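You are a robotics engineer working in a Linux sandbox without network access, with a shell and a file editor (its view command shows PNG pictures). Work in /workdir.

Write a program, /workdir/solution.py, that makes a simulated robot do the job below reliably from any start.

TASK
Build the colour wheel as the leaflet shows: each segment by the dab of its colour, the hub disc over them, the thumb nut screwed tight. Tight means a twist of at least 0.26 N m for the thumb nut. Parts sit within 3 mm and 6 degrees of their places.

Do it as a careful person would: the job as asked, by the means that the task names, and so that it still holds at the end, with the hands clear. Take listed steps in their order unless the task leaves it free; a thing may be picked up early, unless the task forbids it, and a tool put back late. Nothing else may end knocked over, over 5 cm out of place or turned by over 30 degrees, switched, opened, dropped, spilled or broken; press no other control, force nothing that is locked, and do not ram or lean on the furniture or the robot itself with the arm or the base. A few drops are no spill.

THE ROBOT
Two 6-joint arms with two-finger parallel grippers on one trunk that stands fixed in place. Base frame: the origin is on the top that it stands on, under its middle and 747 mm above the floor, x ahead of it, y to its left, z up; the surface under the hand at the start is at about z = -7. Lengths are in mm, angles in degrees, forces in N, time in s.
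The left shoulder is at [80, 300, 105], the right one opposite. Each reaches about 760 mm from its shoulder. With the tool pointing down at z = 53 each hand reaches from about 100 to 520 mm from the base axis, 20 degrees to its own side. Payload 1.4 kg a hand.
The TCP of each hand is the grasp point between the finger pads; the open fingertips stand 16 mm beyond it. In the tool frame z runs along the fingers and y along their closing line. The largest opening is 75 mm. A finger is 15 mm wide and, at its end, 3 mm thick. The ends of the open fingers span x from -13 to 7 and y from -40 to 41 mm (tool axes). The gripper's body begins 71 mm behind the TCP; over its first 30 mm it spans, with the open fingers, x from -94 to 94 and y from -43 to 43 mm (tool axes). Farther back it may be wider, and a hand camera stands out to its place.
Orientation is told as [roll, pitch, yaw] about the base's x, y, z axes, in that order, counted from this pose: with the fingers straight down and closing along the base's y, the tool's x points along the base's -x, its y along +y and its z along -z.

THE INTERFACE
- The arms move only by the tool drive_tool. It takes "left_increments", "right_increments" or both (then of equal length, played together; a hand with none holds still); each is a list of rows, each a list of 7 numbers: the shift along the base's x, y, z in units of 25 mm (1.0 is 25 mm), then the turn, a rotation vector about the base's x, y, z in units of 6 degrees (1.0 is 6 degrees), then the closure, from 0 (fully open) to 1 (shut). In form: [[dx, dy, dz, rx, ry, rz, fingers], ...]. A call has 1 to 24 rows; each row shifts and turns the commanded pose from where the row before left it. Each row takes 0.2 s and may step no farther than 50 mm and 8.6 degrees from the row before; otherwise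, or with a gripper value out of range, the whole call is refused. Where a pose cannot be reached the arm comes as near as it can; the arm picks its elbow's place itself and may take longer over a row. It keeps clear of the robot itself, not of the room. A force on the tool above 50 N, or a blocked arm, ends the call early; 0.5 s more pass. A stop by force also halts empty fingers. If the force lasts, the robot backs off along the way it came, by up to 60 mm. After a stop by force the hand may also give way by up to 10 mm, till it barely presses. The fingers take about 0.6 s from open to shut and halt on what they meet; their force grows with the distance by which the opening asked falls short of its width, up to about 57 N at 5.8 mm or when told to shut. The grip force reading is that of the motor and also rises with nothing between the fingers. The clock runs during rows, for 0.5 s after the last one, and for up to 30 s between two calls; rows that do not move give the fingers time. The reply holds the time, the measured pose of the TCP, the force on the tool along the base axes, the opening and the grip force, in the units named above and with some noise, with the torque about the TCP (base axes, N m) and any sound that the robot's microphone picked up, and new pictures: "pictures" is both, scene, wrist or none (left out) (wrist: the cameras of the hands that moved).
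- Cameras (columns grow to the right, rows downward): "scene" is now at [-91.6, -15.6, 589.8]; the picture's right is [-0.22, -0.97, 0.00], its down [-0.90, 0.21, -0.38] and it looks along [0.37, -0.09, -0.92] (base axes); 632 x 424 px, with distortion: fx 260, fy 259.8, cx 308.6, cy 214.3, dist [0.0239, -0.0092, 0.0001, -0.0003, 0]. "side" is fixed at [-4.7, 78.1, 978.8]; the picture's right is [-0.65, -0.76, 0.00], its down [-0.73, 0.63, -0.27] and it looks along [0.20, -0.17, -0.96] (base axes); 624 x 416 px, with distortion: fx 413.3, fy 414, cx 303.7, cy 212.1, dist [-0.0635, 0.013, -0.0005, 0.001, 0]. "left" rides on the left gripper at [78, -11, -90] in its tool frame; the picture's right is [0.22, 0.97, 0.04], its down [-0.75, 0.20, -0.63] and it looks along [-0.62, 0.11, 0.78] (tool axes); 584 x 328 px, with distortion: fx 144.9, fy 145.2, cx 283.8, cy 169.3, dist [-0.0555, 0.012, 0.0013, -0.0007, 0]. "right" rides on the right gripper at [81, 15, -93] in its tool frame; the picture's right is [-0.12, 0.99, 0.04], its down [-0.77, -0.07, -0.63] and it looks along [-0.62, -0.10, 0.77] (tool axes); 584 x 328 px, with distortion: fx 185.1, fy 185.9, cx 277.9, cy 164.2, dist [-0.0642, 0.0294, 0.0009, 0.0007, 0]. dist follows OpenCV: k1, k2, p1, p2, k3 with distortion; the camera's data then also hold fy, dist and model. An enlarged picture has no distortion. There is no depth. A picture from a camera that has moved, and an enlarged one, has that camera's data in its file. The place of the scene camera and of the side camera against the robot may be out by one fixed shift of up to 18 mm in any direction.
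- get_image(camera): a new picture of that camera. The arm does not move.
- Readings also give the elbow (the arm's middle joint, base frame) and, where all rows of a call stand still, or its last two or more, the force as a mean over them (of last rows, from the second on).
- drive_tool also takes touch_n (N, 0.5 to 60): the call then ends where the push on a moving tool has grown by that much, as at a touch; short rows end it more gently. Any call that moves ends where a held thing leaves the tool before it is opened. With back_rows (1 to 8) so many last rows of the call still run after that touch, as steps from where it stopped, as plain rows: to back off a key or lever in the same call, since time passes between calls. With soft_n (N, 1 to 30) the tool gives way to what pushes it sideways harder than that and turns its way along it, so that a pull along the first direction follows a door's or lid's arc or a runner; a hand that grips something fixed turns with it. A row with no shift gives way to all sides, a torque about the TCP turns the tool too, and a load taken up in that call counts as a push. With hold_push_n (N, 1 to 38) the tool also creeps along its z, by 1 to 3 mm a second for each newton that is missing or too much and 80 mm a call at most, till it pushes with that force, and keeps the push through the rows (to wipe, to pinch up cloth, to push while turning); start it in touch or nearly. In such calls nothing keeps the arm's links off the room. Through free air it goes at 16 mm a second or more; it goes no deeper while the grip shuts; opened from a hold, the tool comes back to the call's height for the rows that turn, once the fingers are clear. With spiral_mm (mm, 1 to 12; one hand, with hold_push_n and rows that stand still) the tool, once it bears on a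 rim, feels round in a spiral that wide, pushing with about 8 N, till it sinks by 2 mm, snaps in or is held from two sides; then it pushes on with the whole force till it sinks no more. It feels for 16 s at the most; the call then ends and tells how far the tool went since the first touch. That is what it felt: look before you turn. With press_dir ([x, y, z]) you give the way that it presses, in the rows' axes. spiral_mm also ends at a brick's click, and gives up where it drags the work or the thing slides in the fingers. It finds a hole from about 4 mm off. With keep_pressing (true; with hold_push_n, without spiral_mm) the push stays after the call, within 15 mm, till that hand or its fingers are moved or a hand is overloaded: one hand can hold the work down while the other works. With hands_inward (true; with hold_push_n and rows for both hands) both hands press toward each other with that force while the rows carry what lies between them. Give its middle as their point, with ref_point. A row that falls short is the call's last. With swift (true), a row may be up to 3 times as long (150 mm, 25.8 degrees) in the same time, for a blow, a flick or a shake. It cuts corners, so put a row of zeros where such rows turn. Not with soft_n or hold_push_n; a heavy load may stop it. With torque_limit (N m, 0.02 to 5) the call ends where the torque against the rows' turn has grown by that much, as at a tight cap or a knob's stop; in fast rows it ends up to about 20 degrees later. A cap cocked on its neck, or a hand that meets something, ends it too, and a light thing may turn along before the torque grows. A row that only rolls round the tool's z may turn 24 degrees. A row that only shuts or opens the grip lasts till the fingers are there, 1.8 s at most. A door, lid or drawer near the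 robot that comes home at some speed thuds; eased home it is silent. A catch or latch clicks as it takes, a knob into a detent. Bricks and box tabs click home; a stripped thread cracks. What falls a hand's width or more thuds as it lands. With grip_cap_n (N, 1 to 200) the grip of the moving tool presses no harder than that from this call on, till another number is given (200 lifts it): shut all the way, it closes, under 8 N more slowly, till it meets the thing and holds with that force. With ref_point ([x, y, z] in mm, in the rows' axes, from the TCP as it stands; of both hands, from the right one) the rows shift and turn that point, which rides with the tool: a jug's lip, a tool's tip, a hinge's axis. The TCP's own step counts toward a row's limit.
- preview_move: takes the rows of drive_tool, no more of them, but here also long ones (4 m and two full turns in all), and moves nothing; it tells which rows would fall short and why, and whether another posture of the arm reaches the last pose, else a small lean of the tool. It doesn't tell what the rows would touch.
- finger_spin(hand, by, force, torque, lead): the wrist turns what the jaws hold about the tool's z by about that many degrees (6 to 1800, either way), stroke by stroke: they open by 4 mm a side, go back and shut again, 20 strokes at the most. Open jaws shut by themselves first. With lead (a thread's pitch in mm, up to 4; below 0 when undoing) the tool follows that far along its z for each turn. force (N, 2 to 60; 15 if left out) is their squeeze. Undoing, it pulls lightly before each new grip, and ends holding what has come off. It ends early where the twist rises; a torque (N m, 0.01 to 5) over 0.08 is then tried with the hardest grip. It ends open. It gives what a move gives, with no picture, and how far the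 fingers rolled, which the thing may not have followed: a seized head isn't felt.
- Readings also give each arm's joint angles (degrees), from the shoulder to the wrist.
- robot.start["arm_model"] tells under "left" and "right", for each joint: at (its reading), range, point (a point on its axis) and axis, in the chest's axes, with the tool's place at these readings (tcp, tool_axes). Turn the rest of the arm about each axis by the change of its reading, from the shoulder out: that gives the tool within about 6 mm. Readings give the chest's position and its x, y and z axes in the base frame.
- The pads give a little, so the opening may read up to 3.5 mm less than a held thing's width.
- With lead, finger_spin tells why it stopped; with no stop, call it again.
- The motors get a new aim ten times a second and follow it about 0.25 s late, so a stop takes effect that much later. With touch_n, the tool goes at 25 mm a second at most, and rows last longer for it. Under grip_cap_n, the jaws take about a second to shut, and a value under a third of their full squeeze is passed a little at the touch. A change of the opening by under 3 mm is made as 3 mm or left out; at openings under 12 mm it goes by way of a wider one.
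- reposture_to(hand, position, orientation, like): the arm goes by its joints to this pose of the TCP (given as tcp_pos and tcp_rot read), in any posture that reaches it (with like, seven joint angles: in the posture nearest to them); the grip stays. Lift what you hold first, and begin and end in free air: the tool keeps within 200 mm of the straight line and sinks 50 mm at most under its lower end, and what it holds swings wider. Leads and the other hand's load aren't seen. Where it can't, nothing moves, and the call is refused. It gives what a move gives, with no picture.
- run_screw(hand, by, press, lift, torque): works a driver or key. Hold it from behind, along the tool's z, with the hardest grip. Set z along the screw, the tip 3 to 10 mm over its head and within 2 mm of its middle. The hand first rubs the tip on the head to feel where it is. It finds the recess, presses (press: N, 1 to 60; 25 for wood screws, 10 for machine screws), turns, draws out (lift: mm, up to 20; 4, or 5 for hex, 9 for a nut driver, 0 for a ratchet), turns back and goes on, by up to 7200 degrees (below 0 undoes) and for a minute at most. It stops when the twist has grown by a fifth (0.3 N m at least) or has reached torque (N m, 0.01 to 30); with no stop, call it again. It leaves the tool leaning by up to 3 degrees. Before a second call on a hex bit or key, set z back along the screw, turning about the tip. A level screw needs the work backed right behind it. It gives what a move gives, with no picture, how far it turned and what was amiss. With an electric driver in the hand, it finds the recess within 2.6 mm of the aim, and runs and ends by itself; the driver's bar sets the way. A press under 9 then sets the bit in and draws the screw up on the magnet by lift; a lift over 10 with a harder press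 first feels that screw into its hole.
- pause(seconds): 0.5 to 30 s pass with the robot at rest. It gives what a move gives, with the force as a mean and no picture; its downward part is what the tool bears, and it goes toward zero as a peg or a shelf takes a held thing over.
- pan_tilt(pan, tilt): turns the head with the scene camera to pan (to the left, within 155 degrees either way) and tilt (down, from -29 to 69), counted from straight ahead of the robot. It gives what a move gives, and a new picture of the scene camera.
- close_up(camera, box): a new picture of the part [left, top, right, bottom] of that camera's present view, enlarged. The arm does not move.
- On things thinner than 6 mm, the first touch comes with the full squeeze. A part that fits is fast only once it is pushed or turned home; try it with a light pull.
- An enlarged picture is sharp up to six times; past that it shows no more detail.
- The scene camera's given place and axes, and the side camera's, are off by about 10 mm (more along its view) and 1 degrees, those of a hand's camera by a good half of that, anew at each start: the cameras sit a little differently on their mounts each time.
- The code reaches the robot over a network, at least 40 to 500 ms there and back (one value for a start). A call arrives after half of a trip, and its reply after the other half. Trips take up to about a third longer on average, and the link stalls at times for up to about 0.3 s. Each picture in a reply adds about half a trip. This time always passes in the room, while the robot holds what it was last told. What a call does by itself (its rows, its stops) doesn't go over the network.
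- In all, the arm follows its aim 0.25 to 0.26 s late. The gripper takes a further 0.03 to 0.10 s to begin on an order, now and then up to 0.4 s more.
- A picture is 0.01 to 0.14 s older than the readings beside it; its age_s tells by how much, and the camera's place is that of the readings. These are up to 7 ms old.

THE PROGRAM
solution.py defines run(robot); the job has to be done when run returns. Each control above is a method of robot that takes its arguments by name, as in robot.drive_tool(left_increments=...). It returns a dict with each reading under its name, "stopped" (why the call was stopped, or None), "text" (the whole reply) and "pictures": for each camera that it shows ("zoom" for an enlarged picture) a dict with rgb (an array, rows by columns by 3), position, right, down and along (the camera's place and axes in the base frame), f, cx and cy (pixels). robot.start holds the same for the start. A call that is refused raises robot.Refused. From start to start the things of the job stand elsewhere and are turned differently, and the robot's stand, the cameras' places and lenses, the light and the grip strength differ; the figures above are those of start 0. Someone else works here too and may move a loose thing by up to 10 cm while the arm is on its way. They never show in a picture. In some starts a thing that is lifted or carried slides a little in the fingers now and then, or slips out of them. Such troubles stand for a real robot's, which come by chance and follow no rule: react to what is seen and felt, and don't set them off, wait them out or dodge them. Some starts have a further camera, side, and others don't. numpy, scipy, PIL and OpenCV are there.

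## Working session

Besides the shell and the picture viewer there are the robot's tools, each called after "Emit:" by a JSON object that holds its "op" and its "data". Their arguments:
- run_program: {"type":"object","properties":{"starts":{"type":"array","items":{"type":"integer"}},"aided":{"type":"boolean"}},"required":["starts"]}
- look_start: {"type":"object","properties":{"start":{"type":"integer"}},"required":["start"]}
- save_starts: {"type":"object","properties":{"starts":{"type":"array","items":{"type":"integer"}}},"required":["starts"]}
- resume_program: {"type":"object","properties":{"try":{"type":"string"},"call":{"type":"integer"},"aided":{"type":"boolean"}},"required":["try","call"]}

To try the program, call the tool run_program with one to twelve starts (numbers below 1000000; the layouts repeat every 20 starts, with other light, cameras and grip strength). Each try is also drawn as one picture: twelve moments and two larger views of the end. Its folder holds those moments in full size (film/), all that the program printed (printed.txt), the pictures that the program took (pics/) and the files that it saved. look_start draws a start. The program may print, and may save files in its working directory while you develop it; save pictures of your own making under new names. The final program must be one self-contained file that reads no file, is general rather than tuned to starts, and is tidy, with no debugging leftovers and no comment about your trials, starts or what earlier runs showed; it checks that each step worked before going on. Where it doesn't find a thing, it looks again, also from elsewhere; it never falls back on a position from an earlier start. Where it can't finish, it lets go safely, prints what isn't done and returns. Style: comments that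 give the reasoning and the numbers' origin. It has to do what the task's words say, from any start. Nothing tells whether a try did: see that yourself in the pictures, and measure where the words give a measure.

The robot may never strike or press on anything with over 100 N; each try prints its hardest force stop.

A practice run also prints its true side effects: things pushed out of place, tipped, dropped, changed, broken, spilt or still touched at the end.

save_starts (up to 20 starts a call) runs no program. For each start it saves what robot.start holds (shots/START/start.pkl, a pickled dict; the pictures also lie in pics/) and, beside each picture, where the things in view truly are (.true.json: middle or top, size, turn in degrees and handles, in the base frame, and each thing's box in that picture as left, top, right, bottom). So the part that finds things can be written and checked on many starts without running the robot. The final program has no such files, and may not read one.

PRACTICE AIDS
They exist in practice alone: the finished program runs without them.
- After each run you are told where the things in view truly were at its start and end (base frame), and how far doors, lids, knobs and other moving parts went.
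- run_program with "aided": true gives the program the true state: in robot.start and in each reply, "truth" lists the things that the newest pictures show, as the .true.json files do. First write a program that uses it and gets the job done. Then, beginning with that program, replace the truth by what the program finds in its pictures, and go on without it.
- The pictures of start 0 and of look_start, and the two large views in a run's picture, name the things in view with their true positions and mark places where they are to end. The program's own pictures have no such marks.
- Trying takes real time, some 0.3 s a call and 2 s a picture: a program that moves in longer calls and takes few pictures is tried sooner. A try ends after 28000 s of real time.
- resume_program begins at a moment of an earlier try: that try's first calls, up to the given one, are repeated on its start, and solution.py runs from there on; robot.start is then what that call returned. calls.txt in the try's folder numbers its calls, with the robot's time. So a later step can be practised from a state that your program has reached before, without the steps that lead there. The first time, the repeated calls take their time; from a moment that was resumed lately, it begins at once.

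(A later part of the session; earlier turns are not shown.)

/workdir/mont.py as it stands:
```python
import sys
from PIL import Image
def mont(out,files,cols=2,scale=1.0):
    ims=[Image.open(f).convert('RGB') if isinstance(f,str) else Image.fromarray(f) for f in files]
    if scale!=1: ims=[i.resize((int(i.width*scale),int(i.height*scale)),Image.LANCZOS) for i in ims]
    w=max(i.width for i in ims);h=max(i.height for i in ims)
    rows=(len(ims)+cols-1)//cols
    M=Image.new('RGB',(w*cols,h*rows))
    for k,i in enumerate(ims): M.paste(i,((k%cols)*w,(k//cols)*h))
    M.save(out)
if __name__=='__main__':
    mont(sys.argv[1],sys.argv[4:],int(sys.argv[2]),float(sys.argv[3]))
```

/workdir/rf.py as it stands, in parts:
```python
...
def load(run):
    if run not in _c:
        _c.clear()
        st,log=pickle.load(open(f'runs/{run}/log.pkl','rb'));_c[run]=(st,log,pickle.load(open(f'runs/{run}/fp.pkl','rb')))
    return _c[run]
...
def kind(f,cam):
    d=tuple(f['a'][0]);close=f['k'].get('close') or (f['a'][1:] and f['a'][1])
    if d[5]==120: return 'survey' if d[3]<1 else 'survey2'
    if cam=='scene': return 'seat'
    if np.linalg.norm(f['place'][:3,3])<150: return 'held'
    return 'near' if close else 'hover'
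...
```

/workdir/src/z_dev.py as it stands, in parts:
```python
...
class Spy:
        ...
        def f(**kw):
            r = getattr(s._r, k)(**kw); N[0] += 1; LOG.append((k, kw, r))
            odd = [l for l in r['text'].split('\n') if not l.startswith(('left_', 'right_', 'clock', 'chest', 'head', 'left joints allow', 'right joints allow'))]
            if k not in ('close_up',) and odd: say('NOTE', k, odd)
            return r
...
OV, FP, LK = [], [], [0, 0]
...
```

```bash
cd /workdir && cat src/d_arm.py src/z_dev.py
```

```text
# ---------------------------------------------------------------- the arms

JOINTS = [0, 1, 3, 4, 5, 6]  # the third of the seven readings never moves
DOWN = np.diag([-1.0, 1, -1, 1])  # the tool with roll, pitch and yaw at zero
WIDEST = 75.0
FINGERTIP = np.array([4.6, 1.9, 15.5])  # what find_fingertip picks, from the pad's middle

# Spreads of what the readings don't tell about an arm, in the order of Arm.errors: joint
# offsets, shift and turn of the camera on its bracket, shift and turn of the arm's foot
# against what the scene camera sees, and the sag of shoulder and elbow.
ERROR_SPREAD = np.r_[0.5, 0.6, 1.3, 2, 2, 2.5, [6] * 3, [0.4] * 3, [15] * 3, 1, 1, 2, 1, 1]


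class Trouble(Exception):
    """A step didn't work."""


def zoom(robot, camera, place, points):
    """An enlarged picture that takes in the points, with the camera believed at `place`."""
    lens = robot.start["pictures"][camera]
    full = np.array(lens["rgb"].shape[1::-1])
    q = apply(inv(place), points)
    uv = [lens["cx"], lens["cy"]] + lens["f"] * q[:, :2] / np.maximum(q[:, 2:], 10.0)
    low = np.clip(uv.min(0), 0, full - 40)
    high = np.clip(uv.max(0), low + 40, full)
    return robot.close_up(camera=camera, box=[int(v) for v in (*low, *high)])["pictures"]["zoom"]


class Arm:
    """One arm. All poses that go in or come out are true ones, as far as it is calibrated."""

    def __init__(self, robot, side):
        self.robot, self.side, self.reply = robot, side, robot.start
        model, chest = robot.start["arm_model"][side], np.array(robot.start["chest position"])
        self.at, axes, ranges = (np.array(model[key])[JOINTS] for key in ("at", "axis", "range"))
        points = np.array(model["point"])[JOINTS] + chest
        self.foot, self.yaw_signs = points[0], np.sign(axes[[0, 5], 2])
        self.twists = np.zeros((6, 4, 4))
        for twist, axis, point in zip(self.twists, axes / norm(axes)[:, None], points):
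            twist[:3] = np.c_[np.cross(np.eye(3), axis), np.cross(point, axis)]
        self.home = pose(np.array(model["tcp"]) + chest, turn_of(np.array(model["tool_axes"]).T))
        # Stay off the joints' stops, and keep the elbow bent.
        self.low, self.high = ranges[:, 0] + [8, 8, 24, 8, 8, 8], ranges[:, 1] - [8, 8, 8, 3.5, 8, 8]
        self.bracket = inv(self.read_pose()) @ camera_pose(robot.start["pictures"][side])
        self.errors = np.zeros(len(ERROR_SPREAD))
        self.frame_sights, self.tip_sights, self.palette = [], [], Palette()
        self.joints = self.aim = self.at
        self.closure = 0.0

    def reading(self, name):
        return np.array(self.reply[f"{self.side}_{name}"])

    def read_pose(self):
        turn = Rotation.from_euler("xyz", self.reading("tcp_rot"), degrees=True).as_rotvec(degrees=True)
        return pose(self.reading("tcp_pos"), turn) @ DOWN

    def chain(self, joints):
        """The tool's pose as the robot reckons it, for any array of joint angles."""
        turn = np.radians(joints - self.at)[..., None, None]
        links = np.eye(4) + np.sin(turn) * self.twists + (1 - np.cos(turn)) * (self.twists @ self.twists)
        out = self.home
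        for i in reversed(range(6)):
            out = links[..., i, :, :] @ out
        return out

    def true_pose(self, joints):
        e = self.errors
        bent = joints + e[:6]
        # Each sag goes with its link's lever; the forearm is level at 104 degrees in all.
        bent[..., 1] += e[18] * (np.sin(np.radians(joints[..., 1])) - 0.5)
        bent[..., 2] += e[19] * (np.cos(np.radians(104 - joints[..., 1] - joints[..., 2])) - 1)
        return pose(e[12:15]) @ about(self.foot, e[15:18]) @ self.chain(bent)

    @property
    def tool(self):
        return self.true_pose(self.joints)

    @property
    def mount(self):
        return pose(self.errors[6:9]) @ self.bracket @ pose(turn=self.errors[9:12])

    def solve(self, goals, seeds=None, model=None):
        """Joint angles for each goal, and by how many degrees or mm they miss it.

        Where a goal is out of reach, the tool leans rather than leave its place."""
        goals, model = np.asarray(goals), model or self.true_pose
        if seeds is None:
            out = goals[:, :2, 3] - self.foot[:2]
            bearing = np.degrees(np.arctan2(out[:, 1], out[:, 0]))
            yaw = np.array([yaw_of(goal @ DOWN) for goal in goals])
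            seeds = np.tile([0.0, 25, 75, 75, 90, 0], (len(goals), 1))
            seeds[:, [0, 5]] = np.c_[bearing, wrap(yaw - bearing)] * self.yaw_signs
        q = np.clip(seeds, self.low, self.high)
        weight, nudges = np.array([20, 20, 20, 1]), np.vstack([np.zeros(6), 1e-3 * np.eye(6)])
        for _ in range(10):
            at = (model(q[:, None] + nudges)[..., :3, :] * weight).reshape(len(q), 7, 12)
            slopes = (at[:, 1:] - at[:, :1]) / 1e-3
            pull = slopes @ ((goals[:, :3] * weight).reshape(-1, 12) - at[:, 0])[..., None]
            stiff = slopes @ slopes.transpose(0, 2, 1) + 1e-4 * np.eye(6)
            free = q + np.linalg.solve(stiff, pull)[..., 0]
            held = np.clip(free, self.low, self.high)
            pin = 1e4 * (held != free)[..., None]  # joints at a stop stay there; the others adapt
            step = np.linalg.solve(stiff + pin * np.eye(6), pull + pin * (held - q)[..., None])[..., 0]
            q = np.clip(q + np.clip(step, -25, 25), self.low, self.high)
        miss = (model(q) - goals)[:, :3] * [57.3, 57.3, 57.3, 1]
        return q, norm(miss.transpose(0, 2, 1)).max(1)

    def route(self, start, goal, pace):
        """Joint angles along a straight line, `pace` mm and 8 degrees apart at the most."""
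        end = self.solve([goal])[0][0]
        a, b = self.true_pose(np.array([start, end]))[:, :3, 3]
        count = int(norm(b - a) / pace) + 1
        while True:
            share = np.linspace(0, 1, count + 1)[:, None]
            seeds = start + share * (end - start)
            steps = self.true_pose(seeds)
            steps[:, :3, 3] = a + share * (b - a)
            path = self.solve(steps, seeds)[0]
            poses = self.chain(path)
            widest = max(norm(turn_of(p @ inv(o))) for o, p in zip(poses, poses[1:]))
            if widest < 8:
                return list(path[1:])
            count = int(count * widest / 7.8) + 1

    def move(self, *goals, opening=None, pace=30, rest=1, onward=False, **options):
        """Drive the tool through the goals.

        The rows are steps from where the tool has got to, so the lag that it has now (sag,
        friction) is allowed for. `onward` steps from the last goal instead: in touch with
        something, where the lag is the push and must not add up.
        Returns False where a torque limit among the options ended the move."""
        if opening is not None:
            self.closure = float(1 - opening / WIDEST)
        path = [self.aim if onward else self.joints]
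        for goal in goals:
            path += self.route(path[-1], goal, pace)
        self.aim = path[-1]
        poses = self.chain(np.array(path + [path[-1]] * rest))
        rows = [[*((b - a)[:3, 3] / 25).tolist(), *(turn_of(b @ inv(a)) / 6).tolist(), self.closure]
                for a, b in zip(poses, poses[1:])]
        for first in range(0, len(rows), 24):
            options[f"{self.side}_increments"] = rows[first:first + 24]
            try:
                self.take(self.robot.drive_tool(**options))
            except self.robot.Refused as refusal:
                raise Trouble(refusal) from None
            stopped = self.reply["stopped"]
            if stopped or "out of reach" in self.reply["text"]:
                self.aim = self.joints  # the robot goes on from where the tool is
            if stopped and "torque grew" in stopped:
                return False
            if stopped:
                raise Trouble(stopped)
        return True

    def settle(self, goal, within, tries):
        """Work the tool to a goal against the joints' friction. Returns how far off it stays."""
        for _ in range(tries):
            off = inv(self.tool) @ goal
            if norm(off[:3, 3]) < within and norm(turn_of(off)) < 1.2 * within:
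                break
            self.move(self.tool @ pose(0.7 * off[:3, 3], 0.7 * turn_of(off)), rest=0)
        return norm((goal - self.tool)[:3, 3])

    def take(self, reply):
        """The pose is read more finely than the joint angles, so these are worked out from it."""
        self.reply = reply
        self.joints = self.unbounded(self.read_pose(), self.reading("joint angles")[JOINTS])

    def unbounded(self, read, seed):
        weight = [200, 200, 200, 1]
        return least_squares(lambda q: ((self.chain(q) - read)[:3] * weight).ravel(), seed, method="lm").x

    def look(self, points, size):
        """A view of the points by the hand's camera, with the fingers masked out."""
        picture = zoom(self.robot, self.side, self.tool @ self.mount, points)
        self.joints = self.unbounded(camera_pose(picture) @ inv(self.bracket), self.joints)
        return self.view_of(picture, size)

    def view_of(self, picture, size):
        view = View(picture, self.tool @ self.mount, size)
        for finger in apply(self.tool, fingers(self.reading("opening"))):
            for near, far in zip(finger, finger[1:]):
                view.hide(np.vstack([near, far]), 0.5)
        return view

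    def note_frame(self, view, frame):
        seen = inv(view.place) @ frame
        seen[:3, 3] /= view.size
        self.frame_sights.append((self.joints, seen))

    def note_fingertips(self, view):
        for side in (-1, 1):
            tip = (FINGERTIP + [0, WIDEST / 2, 0]) * [1, side, 1]
            pixel = find_fingertip(view, view.place @ inv(self.mount), tip)
            if pixel is not None:
                self.tip_sights.append(np.r_[tip, (pixel - view.centre) / view.f])

    def misfit(self, frame, size):
        """How far the sights differ from what the present errors predict, over their scatter."""
        parts = [self.errors / ERROR_SPREAD]
        if self.frame_sights:
            joints, seen = (np.array(column) for column in zip(*self.frame_sights))
            seen[:, :3, 3] *= size
            off = inv(frame) @ self.true_pose(joints) @ self.mount @ seen
            turns = Rotation.from_matrix(off[:, :3, :3]).as_rotvec(degrees=True)
            parts.append(3 * np.arcsinh(np.c_[off[:, :3, 3] / 0.4, turns / 0.12].ravel() / 3))
        if self.tip_sights:
            sights = np.array(self.tip_sights)
            q = apply(inv(self.mount), sights[:, :3])
            parts.append(np.arcsinh((q[:, :2] - sights[:, 3:] * q[:, 2:]).ravel() / 0.3))
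        return np.concatenate(parts)


def calibrate(arms, frame, size):
    """Fit the arms' errors to all sights so far. Returns the kit's size, which is fitted too."""
    def misfit(x):
        for arm, errors in zip(arms, x[1:].reshape(len(arms), -1)):
            arm.errors = errors.copy()
        return np.concatenate([[(x[0] - 0.985) / 0.03]] + [arm.misfit(frame, x[0]) for arm in arms])

    best = least_squares(misfit, np.concatenate([[size]] + [arm.errors for arm in arms]), x_scale="jac").x
    misfit(best)
    return best[0]




# ======== development only ========
import pickle, traceback, os
np.set_printoptions(precision=1, suppress=True, linewidth=220)
_run = run
LOG, N, JOB = [], [0], [None]
OUT = open('trace.txt', 'w')
def say(*a): print(f'[{N[0]}]', *a, file=OUT, flush=True)
def p6(p): return f'{p[:3,3]}{turn_of(p)}'
class Spy:
    def __init__(s, r): s._r = r; s.start = r.start; s.Refused = r.Refused
    def __getattr__(s, k):
        def f(**kw):
            r = getattr(s._r, k)(**kw); N[0] += 1; LOG.append((k, kw, r))
            odd = [l for l in r['text'].split('\n') if not l.startswith(('left_', 'right_', 'clock', 'chest', 'head', 'left joints allow', 'right joints allow'))]
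            if k not in ('close_up',) and odd: say('NOTE', k, odd)
            return r
        return f
def _overlay(view, shape, where, text):
    im = np.clip(view.rgb, 0, 255).astype(np.uint8).copy()
    e = cv2.morphologyEx((view.clear > .5).astype(np.uint8), cv2.MORPH_GRADIENT, np.ones((2, 2))) > 0; im[e] = (0, 255, 255)
    rows = np.vstack(shape.edges(apply(inv(where), view.place[:3, 3]) / view.size))
    for u in view.edge_lines(rows, where)[1]: cv2.circle(im, tuple(np.round(u * 16).astype(int).tolist()), 12, (255, 0, 255), -1, cv2.LINE_AA, 4)
    cv2.putText(im, text, (3, 14), 0, .5, (0, 0, 0), 3); cv2.putText(im, text, (3, 14), 0, .5, (255, 255, 255), 1)
    OV.append((N[0], text, cv2.imencode('.jpg', im[..., ::-1], [1, 92])[1]))
OV, FP, LK = [], [], [0, 0]
_lk = Palette.likeness
def likeness(p, view, name):
    LK[:] = name, {k: [p.rgb(k)] for k in p.samples}; return _lk(p, view, name)
Palette.likeness = likeness
_fp, _fit = find_part, fit_pose
def rel(w): return p6(inv(JOB[0].frame) @ w) if JOB[0] and JOB[0].frame is not None else p6(w)
def find_part(view, shape, likeness, start, *a, **k):
    w, s = _fp(view, shape, likeness, start, *a, **k)
    FP.append(dict(n=N[0], place=view.place, size=view.size, clear=np.packbits(view.clear > 0), name=LK[0], pal=LK[1], sunk=getattr(shape, 'sunk', 0), start=start, a=a, k=k, out=(w, s)))
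    ref = np.linalg.norm(view.place[:3, 3]) < 150
    say('  part', type(shape).__name__, f'{s:.2f}', f'held {apply(w, shape.handle * view.size)}' if ref else rel(w), 'from start', apply(w, shape.middle) - apply(start, shape.middle), turn_of(w @ inv(start)))
    _overlay(view, shape, w, f'{N[0]} {type(shape).__name__} {s:.2f}'); return w, s
def fit_pose(view, shape, *a, **k):
    w, s = _fit(view, shape, *a, **k)
    if shape is FRAME: say('  frame', f'{s:.2f}', rel(w)); _overlay(view, shape, w, f'{N[0]} Frame {s:.2f}')
    return w, s
_move = Arm.move
def move(a, *g, **k):
    r = _move(a, *g, **k)
    e = (a.tool[:3, 3] - g[-1][:3, 3], turn_of(a.tool @ inv(g[-1]))) if g else ()
    say('   move', a.side[0], len(g), *e, 'F', a.reading('force'), 'T', (a.reading('wrist_torque') * 100).round().astype(int), 'op', a.reading('opening'), a.reading('grip_force'), 'q46', a.joints[[3, 5]].round(), r or '')
    return r
Arm.move = move
def _trace(name):
    f = getattr(Job, name)
    def g(s, *a, **k):
        JOB[0] = s; say(name, *[x for x in a if isinstance(x, str)], *[x.side for x in a if isinstance(x, Arm)])
        try: r = f(s, *a, **k)
        except Trouble as e: say('TROUBLE in', name, e); raise
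        if isinstance(r, (float, bool, np.floating, np.bool_)): say(name, '->', r)
        return r
    setattr(Job, name, g)
for _n in dir(Job):
    if not _n.startswith('_') and _n not in 'at seat carried head_view placed_parts board_half crowding holds sight_loose around check_hold plan_grip search_view settle sight_held build over_stud plan_stroke frame_in'.split(): _trace(_n)
def run(robot):
    try: _run(Spy(robot))
    except Exception: traceback.print_exc(file=OUT); print(traceback.format_exc()[-400:])
    OUT.flush()
    pickle.dump((robot.start, LOG), open('log.pkl', 'wb')); pickle.dump(OV, open('ov.pkl', 'wb')); pickle.dump(FP, open('fp.pkl', 'wb'))
```

```bash
cd /workdir && sed -n 1,420p src/e_job.py
```

```text
# ---------------------------------------------------------------- the job

CARRY_Z = STUD_Z + 15  # a part's underside travels this high: over the stud and the knobs
PAD = np.array([-1.0, 0, 8])  # the middle of the pads' last 16 mm, in tool axes
GRIP = 40  # N: firm, for wood and plastic; only the brass nut gets the full squeeze
PITCH = 1.25  # the stud is an M8
# The task asks for 0.26 N m. The reading scatters by 0.04 and holds some friction, so the
# aim is higher; the lower figure is accepted where the pads slip before that.
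TWIST_AIM, TWIST_ENOUGH = 0.43, 0.32
# Views of the frame for calibration: turn of the wrist, shift toward the camera and
# sideways, height, and lean both ways. They spread over the postures that the job needs.
CALIBRATION_VIEWS = ((0, 35, 0, 130, 0, -12), (50, 30, -20, 100, -10, -5),
                     (100, 30, 25, 120, 0, 8), (-45, 50, 20, 125, 10, -5),
                     (-100, 20, 20, 90, 5, 0), (0, 65, 0, 85, 0, 0))


def lifted(p, dz):
    return pose(dz * UP) @ p


def strain(arm, tools):
    """A cost for each tool pose: high out of reach, rising near the wrist's stops, and high
    where the gripper's body (94 mm to either side, 85 behind) comes near the arm's own foot."""
    tools = np.asarray(tools)
    joints, miss = arm.solve(tools)
    room = np.minimum(joints - arm.low, arm.high - joints)
    cramped = np.maximum(0, [0, 0, 4, 4, 0, 12] - room) @ [0, 0, 1, 3, 0, 1]
    gap = np.min([norm(tools[:, :2] @ [x, 0, -85, 1] - arm.foot[:2]) for x in (-94, 94)], 0)
    return 30 * miss + cramped + np.maximum(0, 95 - gap)


class Job:
    def __init__(self, robot):
        self.robot = robot
        self.arms = [Arm(robot, side) for side in ("left", "right")]
        self.palette = Palette()  # the scene camera's
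        self.size, self.frame, self.head_sight = 0.985, None, None
        self.placed, self.tight = [], False
        self.taken_at = None  # the tool's pose when it took the part that it carries
        self.tried_grips = []  # arm and yaw of the grips that didn't get the present part home

    # ---- places

    def at(self, points):
        """Points of the frame's model, in the base frame."""
        return apply(self.frame, np.asarray(points) * self.size)

    def board_half(self, arm, margin):
        """Corners of the board on an arm's side, with the frame, widened by a margin."""
        return self.at([(x, np.sign(arm.foot[1]) * y, 10) for x in (-117 - margin, 176 + margin)
                        for y in (-65, 323 + margin)])

    def around(self, name, where, margin):
        foot = SHAPES[name].foot
        return apply(where, (foot[:, :3] + margin * foot[:, 6:]) * self.size)

    def seat(self, name, frame=None):
        frame = self.frame if frame is None else frame
        if name in COLOURS:
            return frame @ yawed(DAB_ANGLE[name]) @ pose((SEG_SEAT, 0, FLOOR_Z * self.size))
        return frame @ pose((BOSS_Z + (name == "nut") * DISC_THICK) * self.size * UP)

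    def over_stud(self, frame, dz, yaw=0, aside=(0, 0)):
        """Pose of a part whose underside is dz above the stud's tip."""
        return frame @ pose((*aside, STUD_Z * self.size + dz), yaw * UP)

    def carried(self, where):
        """A part's pose, levelled and at carrying height."""
        z = max(self.at(CARRY_Z * UP)[2], where[2, 3] + 15)
        return pose((*where[:2, 3], z), yaw_of(where) * UP)

    def park(self, arm):
        """High up by its own shoulder, a hand hides nothing and is in nobody's way."""
        spot = pose((240, 1.15 * arm.foot[1], 230), (0, -20, 0)) @ DOWN
        if norm(arm.tool[:3, 3] - spot[:3, 3]) > 50:
            arm.move(lifted(arm.tool, max(0, 150 - arm.tool[2, 3])), spot, pace=40, rest=0)

    # ---- looking

    def head_view(self, points):
        seen = self.head_sight.copy()
        seen[:3, 3] *= self.size
        place = self.frame @ inv(seen)
        return View(zoom(self.robot, "scene", place, points), place, self.size)

    def find_frame(self):
        """Look for the frame on the table before the robot, then to either side.

        The frame lies level, which corrects the tilt that is given for the scene camera."""
        def look(radius):
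            points = apply(guess, arc(radius, 0, 12)[:, :3])
            return View(zoom(self.robot, "scene", place, points), place, self.size)

        for pan in (0, 20, -20, 45, -45):
            place = camera_pose(self.robot.pan_tilt(pan=pan, tilt=60)["pictures"]["scene"])
            guess = yawed(pan) @ pose((290, 0, 15))  # amid both arms' reach, on a board
            guess = search_frame(look(220), guess, (60, 90, 6, 0.5, 0.5, 60), 30000)
            view = look(165)
            guess = search_frame(view, guess, (5, 5, 10, 1, 1, 3))
            seen, support = fit_pose(view, FRAME, guess, painted(view), 5, (30, 30, 30, 5, 5, 10))
            if support > 0.7:
                self.frame = pose(seen[:3, 3], yaw_of(seen) * UP)
                self.head_sight = inv(place) @ seen
                self.head_sight[:3, 3] /= self.size
                self.palette.learn(view, seen)
                return
        raise Trouble("the frame of the colour wheel is not in sight")

    def frame_in(self, view, name, where):
        """The frame as a view shows it round the parts: it has 1 mm of play on the board."""
        view = view.without([(SHAPES[name], where), *self.placed_parts()])
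        frame, support = fit_pose(view, FRAME, self.frame, painted(view), 3, (1.5, 1.5, 1.5, 0.4, 0.4, 0.7))
        return frame if support > 0.5 else self.frame

    def placed_parts(self):
        return [(SHAPES[name], self.seat(name)) for name in self.placed]

    def search_view(self, view, palette, name, area, lies):
        """The best find of a loose part within the area. Each of the `lies` is a height at
        which it may rest, and how far it may be tilted there."""
        shape, likeness = SHAPES[name], palette.likeness(view, name)
        finds = []
        for pixel in spot_part(view, shape, likeness, area):
            for height, tilt in lies:
                middle = view.on_level(pixel, self.at((height + shape.middle[2]) * UP)[2])
                finds.append(find_part(view, shape, likeness, pose(middle - shape.middle * self.size),
                                       (8, 8, 3 + tilt, tilt, tilt, 120)))
                if finds[-1][1] > 0.8:
                    return finds[-1]
        return best_of(finds)

    def survey(self, name):
        """Where a loose part is. The scene camera looks on the board, then on the wheel
        and the table too; last, each hand looks at its half from above."""
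        flat, askew, on_table = (SHAPES[name].rest_z, 0.3), (20, 12), (-20, 0.3)
        finds = []
        for stage in ("board", "wheel", "table", "hands"):
            for arm in self.arms:
                area, palette = self.board_half(arm, 130 if stage == "table" else 15), self.palette
                if stage == "hands":
                    arm.move(pose(area.mean(0) + [-30, 0, 170], (0, -25, 0)) @ DOWN, opening=WIDEST)
                    view, palette = arm.look(area, self.size), arm.palette
                    self.park(arm)
                else:
                    view = self.head_view(area + 0.1 * (area - area.mean(0)))
                if name == "nut" and stage != "wheel":  # the warm segments look like brass
                    view = view.without(self.placed_parts())
                lies = {"table": [on_table], "wheel": [(29, 3), (35, 18)]}.get(stage, [flat, askew])
                finds.append(self.search_view(view, palette, name, area, lies))
                if finds[-1][1] > 0.8:
                    return finds[-1][0]
        where, support = best_of(finds)
        if support < 0.5:
            raise Trouble(f"the {name} is not in sight")
        return where

    def is_seated(self, name):
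        """Whether the scene camera shows the part's edges where they are in its place."""
        shape = SEATED if name in COLOURS else SHAPES[name]
        view = self.head_view(self.at(arc(RING_OUT + 6, RING_Z, 12)[:, :3]))
        seat = self.seat(name, self.frame_in(view, name, self.seat(name)))
        where, support = find_part(view, shape, self.palette.likeness(view, name), seat,
                                   (3, 3, 3, 5, 5, 4), close=(0.5, 0.5, 0.3, 0.5, 0.5, 0.7))
        off = norm(view.pixels(self.around(name, where, 0)) - view.pixels(self.around(name, seat, 0))).max()
        say('SEAT', name, round(off / view.px_per_mm(seat[:3, 3]), 2), round(support, 2))
        # A part that lies on the 8 mm high rim shows about 4 mm off, seen from this angle.
        return support > 0.55 and off < 2.2 * view.px_per_mm(seat[:3, 3])

    def calibrate_arm(self, arm):
        """Look at the frame from all round, which shows where camera and fingers truly are."""
        out = self.frame[:2, 3] - arm.foot[:2]
        bearing = np.degrees(np.arctan2(out[1], out[0]))
        for _ in range(2):
            for twist, back, aside, height, *lean in CALIBRATION_VIEWS:
                over = pose(self.frame[:3, 3], (bearing + twist) * UP)
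                arm.move(over @ pose((-back, aside, height), (*lean, 0)) @ DOWN, opening=WIDEST)
                view = arm.look(self.at(arc(120, RING_Z, 12)[:, :3]), self.size)
                doubt = (8, 8, 5, 2, 2, 2) if arm.frame_sights else (32, 32, 12, 4, 4, 4)
                guess = search_frame(view, self.frame, doubt, 30000)
                seen, support = fit_pose(view, FRAME, guess, painted(view), 5, (30, 30, 30, 10, 10, 10))
                if support > 0.7:
                    arm.note_frame(view, seen)
                    arm.note_fingertips(view)
                    arm.palette.learn(view, seen)
                    self.size = calibrate(self.arms, self.frame, self.size)
            if len(arm.frame_sights) >= 5 and len(arm.tip_sights) >= 4:
                return
        raise Trouble(f"the {arm.side} hand's camera doesn't make out the frame")

    # ---- taking a part

    def crowding(self, tools, opening):
        """For each tool pose, how far the open fingers run into the frame, stud or knobs."""
        tips = np.c_[fingers(opening)[:, :2].reshape(-1, 3), np.ones(16)]
        x, y, z, _ = np.moveaxis(inv(self.frame) @ tools @ tips.T / self.size, 1, 0)
        depth = np.clip(np.minimum(FRAME_HALF + 20 - np.maximum(abs(x), abs(y)), RING_Z - z), 0, None)
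        knobs = [apply(yawed(DAB_ANGLE[c]), (KNOB_X, 0, 0)) for c in COLOURS if c in self.placed]
        for px, py, _ in knobs + [(0, 0, 0)]:
            depth += np.clip(np.minimum(KNOB_R + 8 - np.hypot(x - px, y - py), STUD_Z - z), 0, None)
        return depth.max(1)

    def plan_grip(self, arm, name, where):
        """The tool's pose on the part that suits both taking and placing it, and its cost.

        The hand may lean about its closing line only, so that the pads stay flat on the part."""
        shape, plans = SHAPES[name], []
        seat = self.seat(name) if name in COLOURS else self.over_stud(self.frame, 0)
        for lean in (0, -6, 6, -12, 12, -18, -24):
            clear = PAD[2] + 7 * abs(np.sin(np.radians(lean)))  # a leaning fingertip's corner dips
            grips = np.array([pose(shape.handle * self.size + clear * UP, yaw * UP)
                              for yaw in range(0, 360, 6)]) @ pose(turn=(0, lean, 0)) @ DOWN @ pose(-PAD)
            tools = where @ grips
            take = strain(arm, tools) + 0.3 * strain(arm, self.carried(where) @ grips)
            take += 8 * self.crowding(tools, shape.opening)
            for side, yaw in self.tried_grips:  # another try comes from another side
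                take += [8 * (side == arm.side and abs(wrap(yaw_of(t @ DOWN) - yaw)) < 25) for t in tools]
            put = strain(arm, lifted(seat, 12) @ grips) + 0.05 * strain(arm, self.carried(seat) @ grips)
            if name not in COLOURS:  # a round part may be put down at any yaw
                put = put.min()
            if name == "nut":  # leaning is worth it where it gives longer strokes
                put += max(0, 150 - self.plan_stroke(arm, inv(grips[0]))[1]) / 4
            cost = take + put + abs(lean) + np.abs(arm.solve(tools)[0][:, 5]) / 100
            plans.append((grips[cost.argmin()], cost.min() + norm(where[:2, 3] - arm.foot[:2]) / 10))
        return min(plans, key=lambda plan: plan[1])

    def holds(self, arm, name):
        """The pads give, so a held part reads about 1.5 mm narrower than it is."""
        return arm.closure == 1 and abs(arm.reading("opening") + 1.5 - SHAPES[name].width * self.size) < 4.5

    def check_hold(self, arm, name):
        if not self.holds(arm, name):
            raise Trouble(f"the {name} is not between the fingers")

    def sight_loose(self, arm, name, where, margin, doubt, close=None):
        """Fit the part anew by the hand's camera. Someone may have moved it meanwhile."""
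        view = arm.look(self.around(name, where, margin), self.size)
        where, support = find_part(view, SHAPES[name], arm.palette.likeness(view, name), where, doubt, close)
        if support < 0.55:
            raise Trouble(f"the {name} is no longer where it was")
        return where

    def grasp(self, arm, name, where):
        """Home in on the part in two looks and grip it. Returns its pose in the tool's axes."""
        def above(dz):
            return where @ pose(dz * UP) @ grip

        shape, grip = SHAPES[name], self.plan_grip(arm, name, where)[0]
        self.tried_grips.append((arm.side, yaw_of(above(0) @ DOWN)))
        tilt = 0.5 if tilt_of(where) < 2 else 8
        arm.move(lifted(above(0), 120), lifted(above(0), 60), opening=shape.opening)
        planned, where = where, self.sight_loose(arm, name, where, 35, (7, 7, 5 + tilt, tilt, tilt, 8))
        if norm(turn_of(where @ inv(planned))) > 4:
            grip = self.plan_grip(arm, name, where)[0]
        arm.move(above(45), above(26), above(8), pace=12)
        where = self.sight_loose(arm, name, where, 12, (2.5, 2.5, 1.5, 0.5, 0.5, 2), (1, 1, 0.2, 0.1, 0.1, 1))
        if arm.settle(above(0), 0.9, 4) > 5:
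            raise Trouble(f"the fingers don't get to the {name}")
        held = inv(arm.tool) @ where
        held[1, 3] -= apply(held, shape.handle * self.size)[1]  # the jaws will centre it
        arm.move(opening=0, rest=2, grip_cap_n=GRIP)
        self.check_hold(arm, name)
        return held

    def lift(self, arm, name, held):
        self.taken_at = arm.tool
        arm.move(lifted(arm.tool, 15), self.carried(arm.tool @ held) @ inv(held), pace=12)
        self.check_hold(arm, name)

    def let_go(self, arm, name):
        """Set a part that is still being carried back where it was, open, and clear away."""
        if self.taken_at is not None and self.holds(arm, name):
            with contextlib.suppress(Trouble):
                height = self.at(CARRY_Z * UP)[2] + 35
                high = [lifted(p, max(0, height - p[2, 3])) for p in (arm.tool, self.taken_at)]
                arm.move(*high, lifted(self.taken_at, 12), pace=15)
                arm.move(self.taken_at, pace=3)
        self.taken_at = None
        arm.move(opening=max(SHAPES[name].opening - 6, arm.reading("opening")), rest=2)
        arm.move(arm.tool @ pose(-20 * UP), lifted(arm.tool @ pose(-20 * UP), 25), pace=12, rest=0)
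        self.park(arm)

    # ---- placing a part

    def sight_held(self, arm, name, held):
        """One picture gives both the part's pose in the hand and the frame's from here."""
        self.check_hold(arm, name)
        view = arm.look(apply(arm.tool, arc(85, 45, 12)[:, :3]), self.size)
        likeness = arm.palette.likeness(view, name)
        # Between flat pads a part can slide and turn, but not shift across them or tip against them.
        held, support = find_part(view.in_axes_of(arm.tool), SHAPES[name], likeness, held,
                                  (4, 1, 4, 0.3, 10, 10), close=(0.5, 0.2, 0.5, 0.05, 0.7, 0.7))
        if support < 0.5:
            raise Trouble(f"the {name} is not to be made out in the hand")
        return held, self.frame_in(view, name, arm.tool @ held)

    def place_segment(self, arm, name, held):
        """Dip the narrow end between the ribs, slide it in till they hold it, and lay it down.

        The pocket leaves 0.6 mm of play, less than the arm can aim; 6 mm out it leaves 3.6."""
        def tool(out, up, dip=0, aside=0):
            return seat @ pose((out, aside, up)) @ about((SEG_R * self.size, 0, 0), (0, -dip, 0)) @ inv(held)

        def is_down():
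            say('DOWN', apply(inv(seat) @ arm.tool @ held, (KNOB_X * self.size, 0, 0))[2].round(1))
            return apply(inv(seat) @ arm.tool @ held, (KNOB_X * self.size, 0, 0))[2] < 0.4 * rim

        seat, rim = self.seat(name), (RING_Z - FLOOR_Z) * self.size
        self.lift(arm, name, held)
        for _ in range(3):
            arm.move(self.carried(seat @ pose((6, 0, 0))) @ inv(held), pace=22)
            held, frame = self.sight_held(arm, name, held)
            seat = self.seat(name, frame)
            if arm.solve([tool(0, 0)])[1][0] > 1.5:
                raise Trouble(f"the {name} has turned too far in the fingers")
            arm.move(tool(6, rim + 14, 6), pace=10)
            held, frame = self.sight_held(arm, name, held)
            seat = self.seat(name, frame)
            arm.settle(tool(6, rim + 10, 6), 1.0, 3)
            arm.move(tool(6, rim + 1.5, 6), pace=2, rest=0)
            # The arm is soft, about 1 N a mm, so aiming beyond the seat is a light push.
            arm.move(tool(6, rim, 6), tool(-4, rim, 6), tool(-4, 2, 1), tool(-1, -3), pace=2)
            for radius in (3, 5):  # on the rim: rub round in circles till it drops in
                if not is_down():
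                    circle = [tool(x - 2, -1, aside=y) for x, y in arc(radius, 0, 10)[:, :2]]
                    arm.move(*circle, tool(-1, -3), pace=2, onward=True)
            if is_down():
                self.taken_at = None
                return
        raise Trouble(f"the {name} doesn't go into its pocket")

    def plan_stroke(self, arm, held):
        """The longest clockwise turn that the arm can make over the stud: first yaw, and length."""
        yaws = np.arange(0, 360, 6)
        joints, miss = arm.solve([self.over_stud(self.frame, 2, yaw) @ inv(held) for yaw in yaws])
        best, stretch = [yaws[miss.argmin()]], []
        for i in np.roll(np.arange(len(yaws)), -np.argmax(miss + np.abs(joints[:, 5]))):
            easy = miss[i] < 0.3 and abs(joints[i, 5]) < arm.high[5] - 8
            stretch = stretch + [yaws[i]] if easy else []
            best = max(best, stretch, key=len)
        return best[-1], 6 * (len(best) - 1)

    def onto_stud(self, arm, name, held, yaw):
        """Carry the disc or the nut over the stud and lower its hole onto that."""
        def tool(dz, aside=(0, 0)):
            return self.over_stud(frame, dz, yaw, aside) @ inv(held)

        def is_on():  # even the nut sinks by 5 mm before its thread takes
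            say('DOWN', (inv(self.over_stud(frame, 0)) @ arm.tool @ held)[2, 3].round(1))
            return (inv(self.over_stud(frame, 0)) @ arm.tool @ held)[2, 3] < -2.7

        frame = self.frame
        self.lift(arm, name, held)
        for _ in range(4):
            for dz, pace in ((15, 22), (6, 6)):
                arm.move(tool(dz), pace=pace)
                held, frame = self.sight_held(arm, name, held)
            if arm.solve([tool(0)])[1][0] > 3:
                raise Trouble(f"the {name} has turned too far in the fingers")
            arm.settle(tool(2.5), 0.6, 6)
            arm.move(tool(-8), pace=1.5)
            for radius in (2.5, 4.5):  # on the tip: rub round in circles till it drops on
                if not is_on():
                    circle = [tool(-8, spot) for spot in arc(radius, 0, 10)[:, :2]]
                    arm.move(*circle, tool(-8), pace=2, onward=True)
            if is_on():
                self.taken_at = None
                return held, frame
        raise Trouble(f"the {name} doesn't go onto the stud")

    def place_disc(self, arm, name, held):
        first, length = self.plan_stroke(arm, held)
        yaw = first - length / 2
        held, frame = self.onto_stud(arm, name, held, yaw)
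        arm.move(lifted(self.seat(name, frame), 1.5) @ yawed(yaw) @ inv(held), pace=2, onward=True)

    def screw_nut(self, arm, name, held):
        """Run the nut down in strokes about the stud's true axis, then tighten it by the torque.

        The tool's own z, about which finger_spin turns, is some degrees off that axis."""
        def sweep(begin, end, push=1.5):
            angles = np.linspace(begin, end, int(abs(end - begin) / 7.8) + 2)[1:]
            return [self.over_stud(frame, level - push - PITCH * a / 360, first - a) @ inv(held) for a in angles]

        def angle_reached():
            return wrap(first - length / 2 - yaw_of(inv(frame) @ arm.true_pose(arm.aim) @ held)) + length / 2

        if norm((inv(self.over_stud(self.frame, -8)) @ arm.tool @ held)[:3, 3]) < 7:
            held, frame = self.sight_held(arm, name, held)  # it is on the stud already: don't pull
        else:
            held, frame = self.onto_stud(arm, name, held, self.plan_stroke(arm, held)[0])
        first, length = self.plan_stroke(arm, held)
        level = (inv(self.over_stud(frame, 0)) @ arm.tool @ held)[2, 3]
        home = (inv(self.over_stud(frame, 0)) @ self.seat(name, frame))[2, 3]
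        arm.move(*sweep(angle_reached(), 0), onward=True, grip_cap_n=200)
        idle, turned = [], 0
        while turned < 11 * 360:  # the thread has six turns
            if arm.move(*sweep(0, length), onward=True, torque_limit=0.22):
                idle.append(arm.reading("wrist_torque")[2])
            angle, twists = angle_reached(), [0, 0]
            while angle < length - 4 and len(twists) < 18:  # the twist rises by 0.1 N m a step
                arm.move(*sweep(angle, angle + 3.5), onward=True, rest=2)
                angle += 3.5
                twists.append(arm.reading("wrist_torque")[2] - max(0.03, np.median(idle or [0])))
                say('TWIST', round(turned + angle), np.round(twists[-1], 2))
                # The head has twelve flats, so pads that slip for 45 degrees have done their best.
                best = np.convolve(twists, np.ones(3) / 3).max() if len(twists) > 14 else 0
                if np.mean(twists[-2:]) > TWIST_AIM or best > TWIST_ENOUGH:
                    self.tight = True
                    return
            self.check_hold(arm, name)
            turned += max(angle, 60)
            level = max(level - PITCH * angle / 360, home + 1)
            arm.move(opening=SHAPES[name].opening - 6, onward=True)
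            arm.move(*sweep(angle, 0, push=0), onward=True, rest=0)
            arm.settle(*sweep(0, 0, push=0), 1.5, 2)
            arm.move(opening=0)
        raise Trouble("the nut turns but doesn't come tight")

    # ---- the whole
```

```bash
cd /workdir && sed -n 421,900p src/e_job.py
```

```text
    def fit_part(self, name):
        """Fetch and place a part till the scene camera shows it in its place."""
        place = {"disc": self.place_disc, "nut": self.screw_nut}.get(name, self.place_segment)
        self.placed = [other for other in self.placed if other != name]
        self.tried_grips = []
        while (name == "nut" and not self.tight) or not self.is_seated(name):
            if len(self.tried_grips) == 7:
                raise Trouble(f"the {name} doesn't come to sit in its place")
            where = self.survey(name)
            arm = min(self.arms, key=lambda a: self.plan_grip(a, name, where)[1])
            try:
                place(arm, name, self.grasp(arm, name, where))
            except Trouble as trouble:
                print(f"Looking again: {trouble}.")
            self.let_go(arm, name)
        self.placed.append(name)

    def build(self):
        for arm in self.arms:
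            self.park(arm)
        self.find_frame()
        for arm in self.arms:
            self.calibrate_arm(arm)
            self.park(arm)
        # The segments are gone over twice: once the disc is on, none can be put right.
        for name in (*COLOURS, *COLOURS, "disc", "nut"):
            self.fit_part(name)


def run(robot):
    job = Job(robot)
    try:
        job.build()
    except Trouble as trouble:
        print(f"Stopped: {trouble}. Not done:", ", ".join(n for n in SHAPES if n not in job.placed))
        for arm in job.arms:
            with contextlib.suppress(Trouble):
                job.park(arm)
```

```bash
cd /workdir && cat rf.py s5.py s6.py rep.py crop.py ovm.py; ls runs | tail -30
```

```text
import pickle,glob,numpy as np,cv2
import lib as L
from lib import *
np.set_printoptions(precision=2,suppress=True,linewidth=200)
_c={}
def load(run):
    if run not in _c:
        _c.clear()
        st,log=pickle.load(open(f'runs/{run}/log.pkl','rb'));_c[run]=(st,log,pickle.load(open(f'runs/{run}/fp.pkl','rb')))
    return _c[run]
def case(run,f):
    st,log,_=load(run)
    pic=log[f['n']-1][2]['pictures']['zoom']
    v=View(pic,f['place'],f['size']);v.clear=np.unpackbits(f['clear'])[:v.clear.size].reshape(v.clear.shape).astype(np.float32)
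    p=Palette();p.samples=f['pal']
    shape=SEATED if f['sunk'] else SHAPES[f['name']]
    return v,shape,p,log[f['n']-1][1]['camera']
def kind(f,cam):
    d=tuple(f['a'][0]);close=f['k'].get('close') or (f['a'][1:] and f['a'][1])
    if d[5]==120: return 'survey' if d[3]<1 else 'survey2'
    if cam=='scene': return 'seat'
    if np.linalg.norm(f['place'][:3,3])<150: return 'held'
    return 'near' if close else 'hover'
def overlay(view, shape, where, text='', im=None):
    im = np.clip(view.rgb if im is None else im, 0, 255).astype(np.uint8).copy()
    e = cv2.morphologyEx((view.clear > .5).astype(np.uint8), cv2.MORPH_GRADIENT, np.ones((2, 2))) > 0; im[e] = (0, 255, 255)
    rows = np.vstack(shape.edges(apply(inv(where), view.place[:3, 3]) / view.size))
    for u in view.edge_lines(rows, where)[1]: cv2.circle(im, tuple(np.round(u * 16).astype(int).tolist()), 12, (255, 0, 255), -1, cv2.LINE_AA, 4)
    cv2.putText(im, text, (3, 14), 0, .5, (0, 0, 0), 3); cv2.putText(im, text, (3, 14), 0, .5, (255, 255, 255), 1)
    return im
# replay all hand-camera fits; compare with the board level and the earlier result
from rf import *
import sys,collections,time
S=collections.defaultdict(list);t=time.time()
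for d in sorted(glob.glob(f'runs/{sys.argv[1]}_*')):
    run=d[5:];st,log,FP=load(run);last=None
    for f in FP:
        cam=log[f['n']-1][1]['camera'];k=kind(f,cam);nm=f['name'] if f['name'] in('disc','nut') else 'seg'
        if k not in sys.argv[2].split(',') or f['out'][1]<.125: continue
        v,sh,p,cam=case(run,f)
        w,s=L.find_part(v,sh,p.likeness(v,f['name']),f['start'],*f['a'],**f['k'])
        h=apply(w,sh.handle*v.size)
        if k=='hover': e=h[2]-apply(f['start'],sh.handle*v.size)[2]
        elif k=='near': e=h[2]-last[2]
        elif k=='held': e=h[2]-16
        else: e=h[2]-apply(f['start'],sh.handle*v.size)[2]
        last=h
        S[k,nm].append((s,run[9:],f['n'],f['name'][:3],e))
for k in sorted(S):
    v=sorted(S[k]);e=np.array([x[4] for x in v]);print(k,len(v),'sup %.2f'%np.median([x[0] for x in v]),' '.join(f'{x[0]:.2f}({x[1]}:{x[2]} {x[3]})' for x in v[:3]),f'| dz {e.mean():.1f} sd {e.std():.2f}',' '.join(f'{x[4]:.1f}({x[1]}:{x[2]} {x[3]})' for x in sorted(v,key=lambda x:-abs(x[4]-e.mean()))[:6]))
print(time.time()-t)
from rf import *
C=[]
for d in sorted(glob.glob('runs/012_*')):
    run=d[5:];st,log,FP=load(run);got=set()
    for f in FP:
        k=kind(f,log[f['n']-1][1]['camera'])
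        if f['name']=='nut' and k in('near','hover') and f['out'][1]>.8 and k not in got:
            got.add(k);v,sh,p,cam=case(run,f);C.append((v,p.likeness(v,'nut'),f['out'][0],k))
    t={x['name']:x for x in st['truth']};print(run,t['thumb nut']['size'],t['thumb nut']['foot_top_z'],t['colour wheel frame']['size'],round(FP[-1]['size'],3))
for cz in (7,8,8.5,9,9.5,10):
    L.COLLAR_Z=cz;L.NUT_Z=19.8;sh=Nut();sh.foot=arc(13.8,cz,48);out=[]
    for v,lk,w0,k in C:
        w,s=L.find_part(v,sh,lk,w0,(3,3,3,.02,.02,1))
        e=sh.edges(apply(inv(w),v.place[:3,3])/v.size);r=[]
        for rows in e:
            p,uv,n=v.edge_lines(rows,w);o,wt=v.nearest_edges(uv,n,1.2*v.px_per_mm(w[:3,3]));r.append(np.median(o[wt>0])/v.px_per_mm(w[:3,3]))
        out.append([s,*r,w[2,3]-w0[2,3]])
    out=np.array(out);print(cz,out[0::2].mean(0),out[1::2].mean(0),out.std(0))
# summary of a batch of runs
import sys,glob,re,os
for d in sorted(glob.glob(f'runs/{sys.argv[1]}_*'),key=lambda x:int(x.split('start')[1])):
    T=open(d+'/trace.txt').read().split('\n')
    print('==',d[5:])
    n=0
    for l in T:
        if re.search('TROUBLE|NOTE|Error|DROP',l) and 'torque grew' not in l and not re.search('TROUBLE in (place_disc|screw_nut)',l):
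            n+=1
            if n<9:print('  ',l[:210])
    S=[l.split()[2:] for l in T if ' SEAT ' in l]
    print('   seat max %.2f minsup %.2f'%(max([float(s[1]) for s in S if float(s[2])>.55]+[0]),min([float(s[2]) for s in S if float(s[2])>.55]+[1])),'odd',[s for s in S if 0<float(s[2])<=.55 or float(s[2])>.55 and float(s[1])>1.8],end=' ')
    D=[(l.split()[0],l.split()[2]) for l in T if ' DOWN ' in l]
    print('down',*[b for a,b in dict(D).items()],'| twist',*[':'.join(l.split()[2:]) if i==0 else l.split()[3] for i,l in enumerate(l for l in T if ' TWIST ' in l)][:30])
# crop.py cols px run:n[:i][:r] ...  enlarged crops round the fitted part, raw (r) or with overlay
from rf import *
from mont import mont
import sys
ims=[];px=int(sys.argv[2])
for a in sys.argv[3:]:
    run,n,*x=a.split(':');fs=[f for f in load(run)[2] if f['n']==int(n)];f=max(fs,key=lambda f:f['out'][1])
    v,sh,p,cam=case(run,f);w,s=f['out']
    c=v.pixels(apply(w,sh.middle));r=(24 if f['name']=='nut' else 55)*v.px_per_mm(apply(w,sh.middle));k=px/2/r
    M=np.array([[k,0,px/2-k*c[0]],[0,k,px/2-k*c[1]]])
    pic=load(run)[1][f['n']-1][2]['pictures']['zoom']
    v2=View(dict(rgb=cv2.warpAffine(np.asarray(pic['rgb']),M,(px,px),flags=cv2.INTER_CUBIC),f=v.f*k,cx=k*v.centre[0]+M[0,2],cy=k*v.centre[1]+M[1,2]),v.place,v.size)
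    ims.append(v2.rgb.astype(np.uint8) if 'r' in x else overlay(v2,sh,w,f'{a[9:]} {s:.2f}'))
mont('/tmp/a.png',ims,int(sys.argv[1]),1)
import pickle,sys,cv2,re
from mont import mont
# ovm.py cols scale run:lo-hi:regex ...
a=sys.argv;ims=[]
for s in a[3:]:
    r,n,*x=s.split(':');lo,hi=(n.split('-')*2)[:2]
    for k,t,j in pickle.load(open(f'runs/{r}/ov.pkl','rb')):
        if int(lo)<=k<=int(hi) and re.search(x[0] if x else '',t):
            im=cv2.imdecode(j,1)[...,::-1].copy();cv2.putText(im,r[4:],(3,32),0,.5,(255,255,255),1);ims.append(im)
mont('/tmp/a.png',ims[:24],int(a[1]),float(a[2]))
006_start19
006_start4
006_start5
006_start6
007_start0
008_start0
009_start0
010_start1
010_start10
010_start13
010_start17
010_start18
010_start19
010_start2
010_start4
010_start6
010_start9
011_start6
012_start10
012_start11
012_start14
012_start15
012_start17
012_start25
012_start3
012_start32
012_start36
012_start6
012_start7
012_start8
```

```bash
cd /workdir && cat > s7.py <<'EOF'
from rf import *
import sys
for d in sorted(glob.glob('runs/012_*')):
    run=d[5:];st,log,FP=load(run)
    print(run,[ (f['n'],kind(f,log[f['n']-1][1]['camera'])[:2],round(f['out'][1],2)) for f in FP if f['name']=='nut' and log[f['n']-1][1]['camera']!='scene'][:8])
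EOF
python3 s7.py; python3 s6.py
```

```text
012_start10 [(231, 'ho', 0.98), (233, 'ne', 0.91), (238, 'he', 0.87), (240, 'he', 0.89)]
012_start11 [(210, 'ho', 0.98), (212, 'ne', 0.91), (220, 'he', 0.96), (222, 'he', 0.96), (232, 'he', 1.0), (234, 'he', 1.0), (242, 'he', 1.0), (244, 'he', 1.0)]
012_start14 [(212, 'ho', 0.95), (214, 'ne', 0.88), (222, 'he', 0.95), (224, 'he', 0.94)]
012_start15 [(269, 'ho', 0.95), (271, 'ne', 0.87), (277, 'he', 0.9), (279, 'he', 0.97)]
012_start17 [(275, 'ho', 0.96), (277, 'ne', 0.95), (283, 'he', 0.87), (285, 'he', 1.0), (297, 'he', 1.0), (299, 'he', 1.0), (308, 'he', 1.0), (310, 'he', 0.97)]
012_start25 [(210, 'ho', 0.98), (212, 'ne', 0.97), (219, 'he', 0.93), (221, 'he', 0.95)]
012_start3 [(236, 'ho', 0.91), (238, 'ne', 0.91), (246, 'he', 0.87), (248, 'he', 0.99)]
012_start32 [(227, 'ho', 0.96), (229, 'ne', 0.89), (235, 'he', 1.0), (237, 'he', 0.99), (262, 'ho', 0.3), (269, 'ho', 0.34), (276, 'ho', 0.33), (283, 'ho', 0.39)]
012_start36 [(210, 'ho', 0.98), (212, 'ne', 0.88), (218, 'he', 1.0), (220, 'he', 0.95), (228, 'he', 0.93), (230, 'he', 0.93), (242, 'he', 0.98), (244, 'he', 0.96)]
012_start6 [(215, 'ho', 0.95), (217, 'ne', 0.9), (225, 'he', 0.0), (235, 'ho', 0.97), (237, 'ne', 0.9), (243, 'he', 1.0), (245, 'he', 0.95), (257, 'he', 0.91)]
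012_start7 [(216, 'ho', 0.97), (218, 'ne', 0.89), (225, 'he', 0.95), (227, 'he', 0.96)]
012_start8 [(221, 'ho', 0.98), (223, 'ne', 0.9), (229, 'he', 0.98), (231, 'he', 0.96)]
012_start10 [28.0, 28.0, 19.0] [17.0, 36.0] [195.0, 195.0, 49.0] 0.971
012_start11 [29.0, 29.0, 20.0] [19.0, 39.0] [202.0, 202.0, 51.0] 1.008
012_start14 [29.0, 29.0, 20.0] [19.0, 38.0] [202.0, 202.0, 51.0] 1.007
012_start15 [28.0, 28.0, 19.0] [15.0, 34.0] [197.0, 197.0, 50.0] 0.981
012_start17 [28.0, 28.0, 20.0] [14.0, 34.0] [200.0, 200.0, 50.0] 0.998
012_start25 [27.0, 27.0, 19.0] [16.0, 35.0] [189.0, 189.0, 48.0] 0.946
012_start3 [27.0, 27.0, 19.0] [19.0, 37.0] [190.0, 190.0, 48.0] 0.951
012_start32 [28.0, 28.0, 19.0] [16.0, 35.0] [194.0, 194.0, 49.0] 0.969
012_start36 [27.0, 27.0, 19.0] [18.0, 37.0] [192.0, 192.0, 48.0] 0.959
012_start6 [27.0, 27.0, 19.0] [12.0, 31.0] [192.0, 192.0, 48.0] 0.959
012_start7 [28.0, 28.0, 20.0] [15.0, 35.0] [200.0, 200.0, 50.0] 1.0
012_start8 [28.0, 28.0, 19.0] [18.0, 37.0] [195.0, 195.0, 49.0] 0.974
7 [ 0.96 -0.01  0.75 -0.66] [ 0.91  0.04  0.81 -0.79] [0.04 0.03 0.23 0.38]
8 [ 0.98 -0.01  0.45  0.64] [0.93 0.02 0.55 0.37] [0.03 0.02 0.1  0.4 ]
8.5 [ 0.98 -0.02  0.28  1.29] [0.95 0.01 0.35 0.79] [0.02 0.02 0.1  0.41]
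9 [ 0.98 -0.01  0.13  1.83] [0.98 0.01 0.14 1.32] [0.01 0.02 0.07 0.5 ]
9.5 [ 0.98 -0.    0.02  2.32] [ 0.99  0.01 -0.03  1.8 ] [0.01 0.02 0.06 0.52]
10 [ 0.98  0.02 -0.09  2.8 ] [ 0.97  0.02 -0.21  2.28] [0.02 0.01 0.09 0.54]
```

```bash
cd /workdir && rm -f /tmp/a.png; python3 crop.py 4 300 012_start11:210:r 012_start11:212:r 012_start11:220:r 012_start11:222:r 012_start11:210 012_start11:212 012_start11:220 012_start11:222 012_start6:217:r 012_start6:225:r 012_start6:243:r 012_start6:245:r
```

```text
(no output)
```

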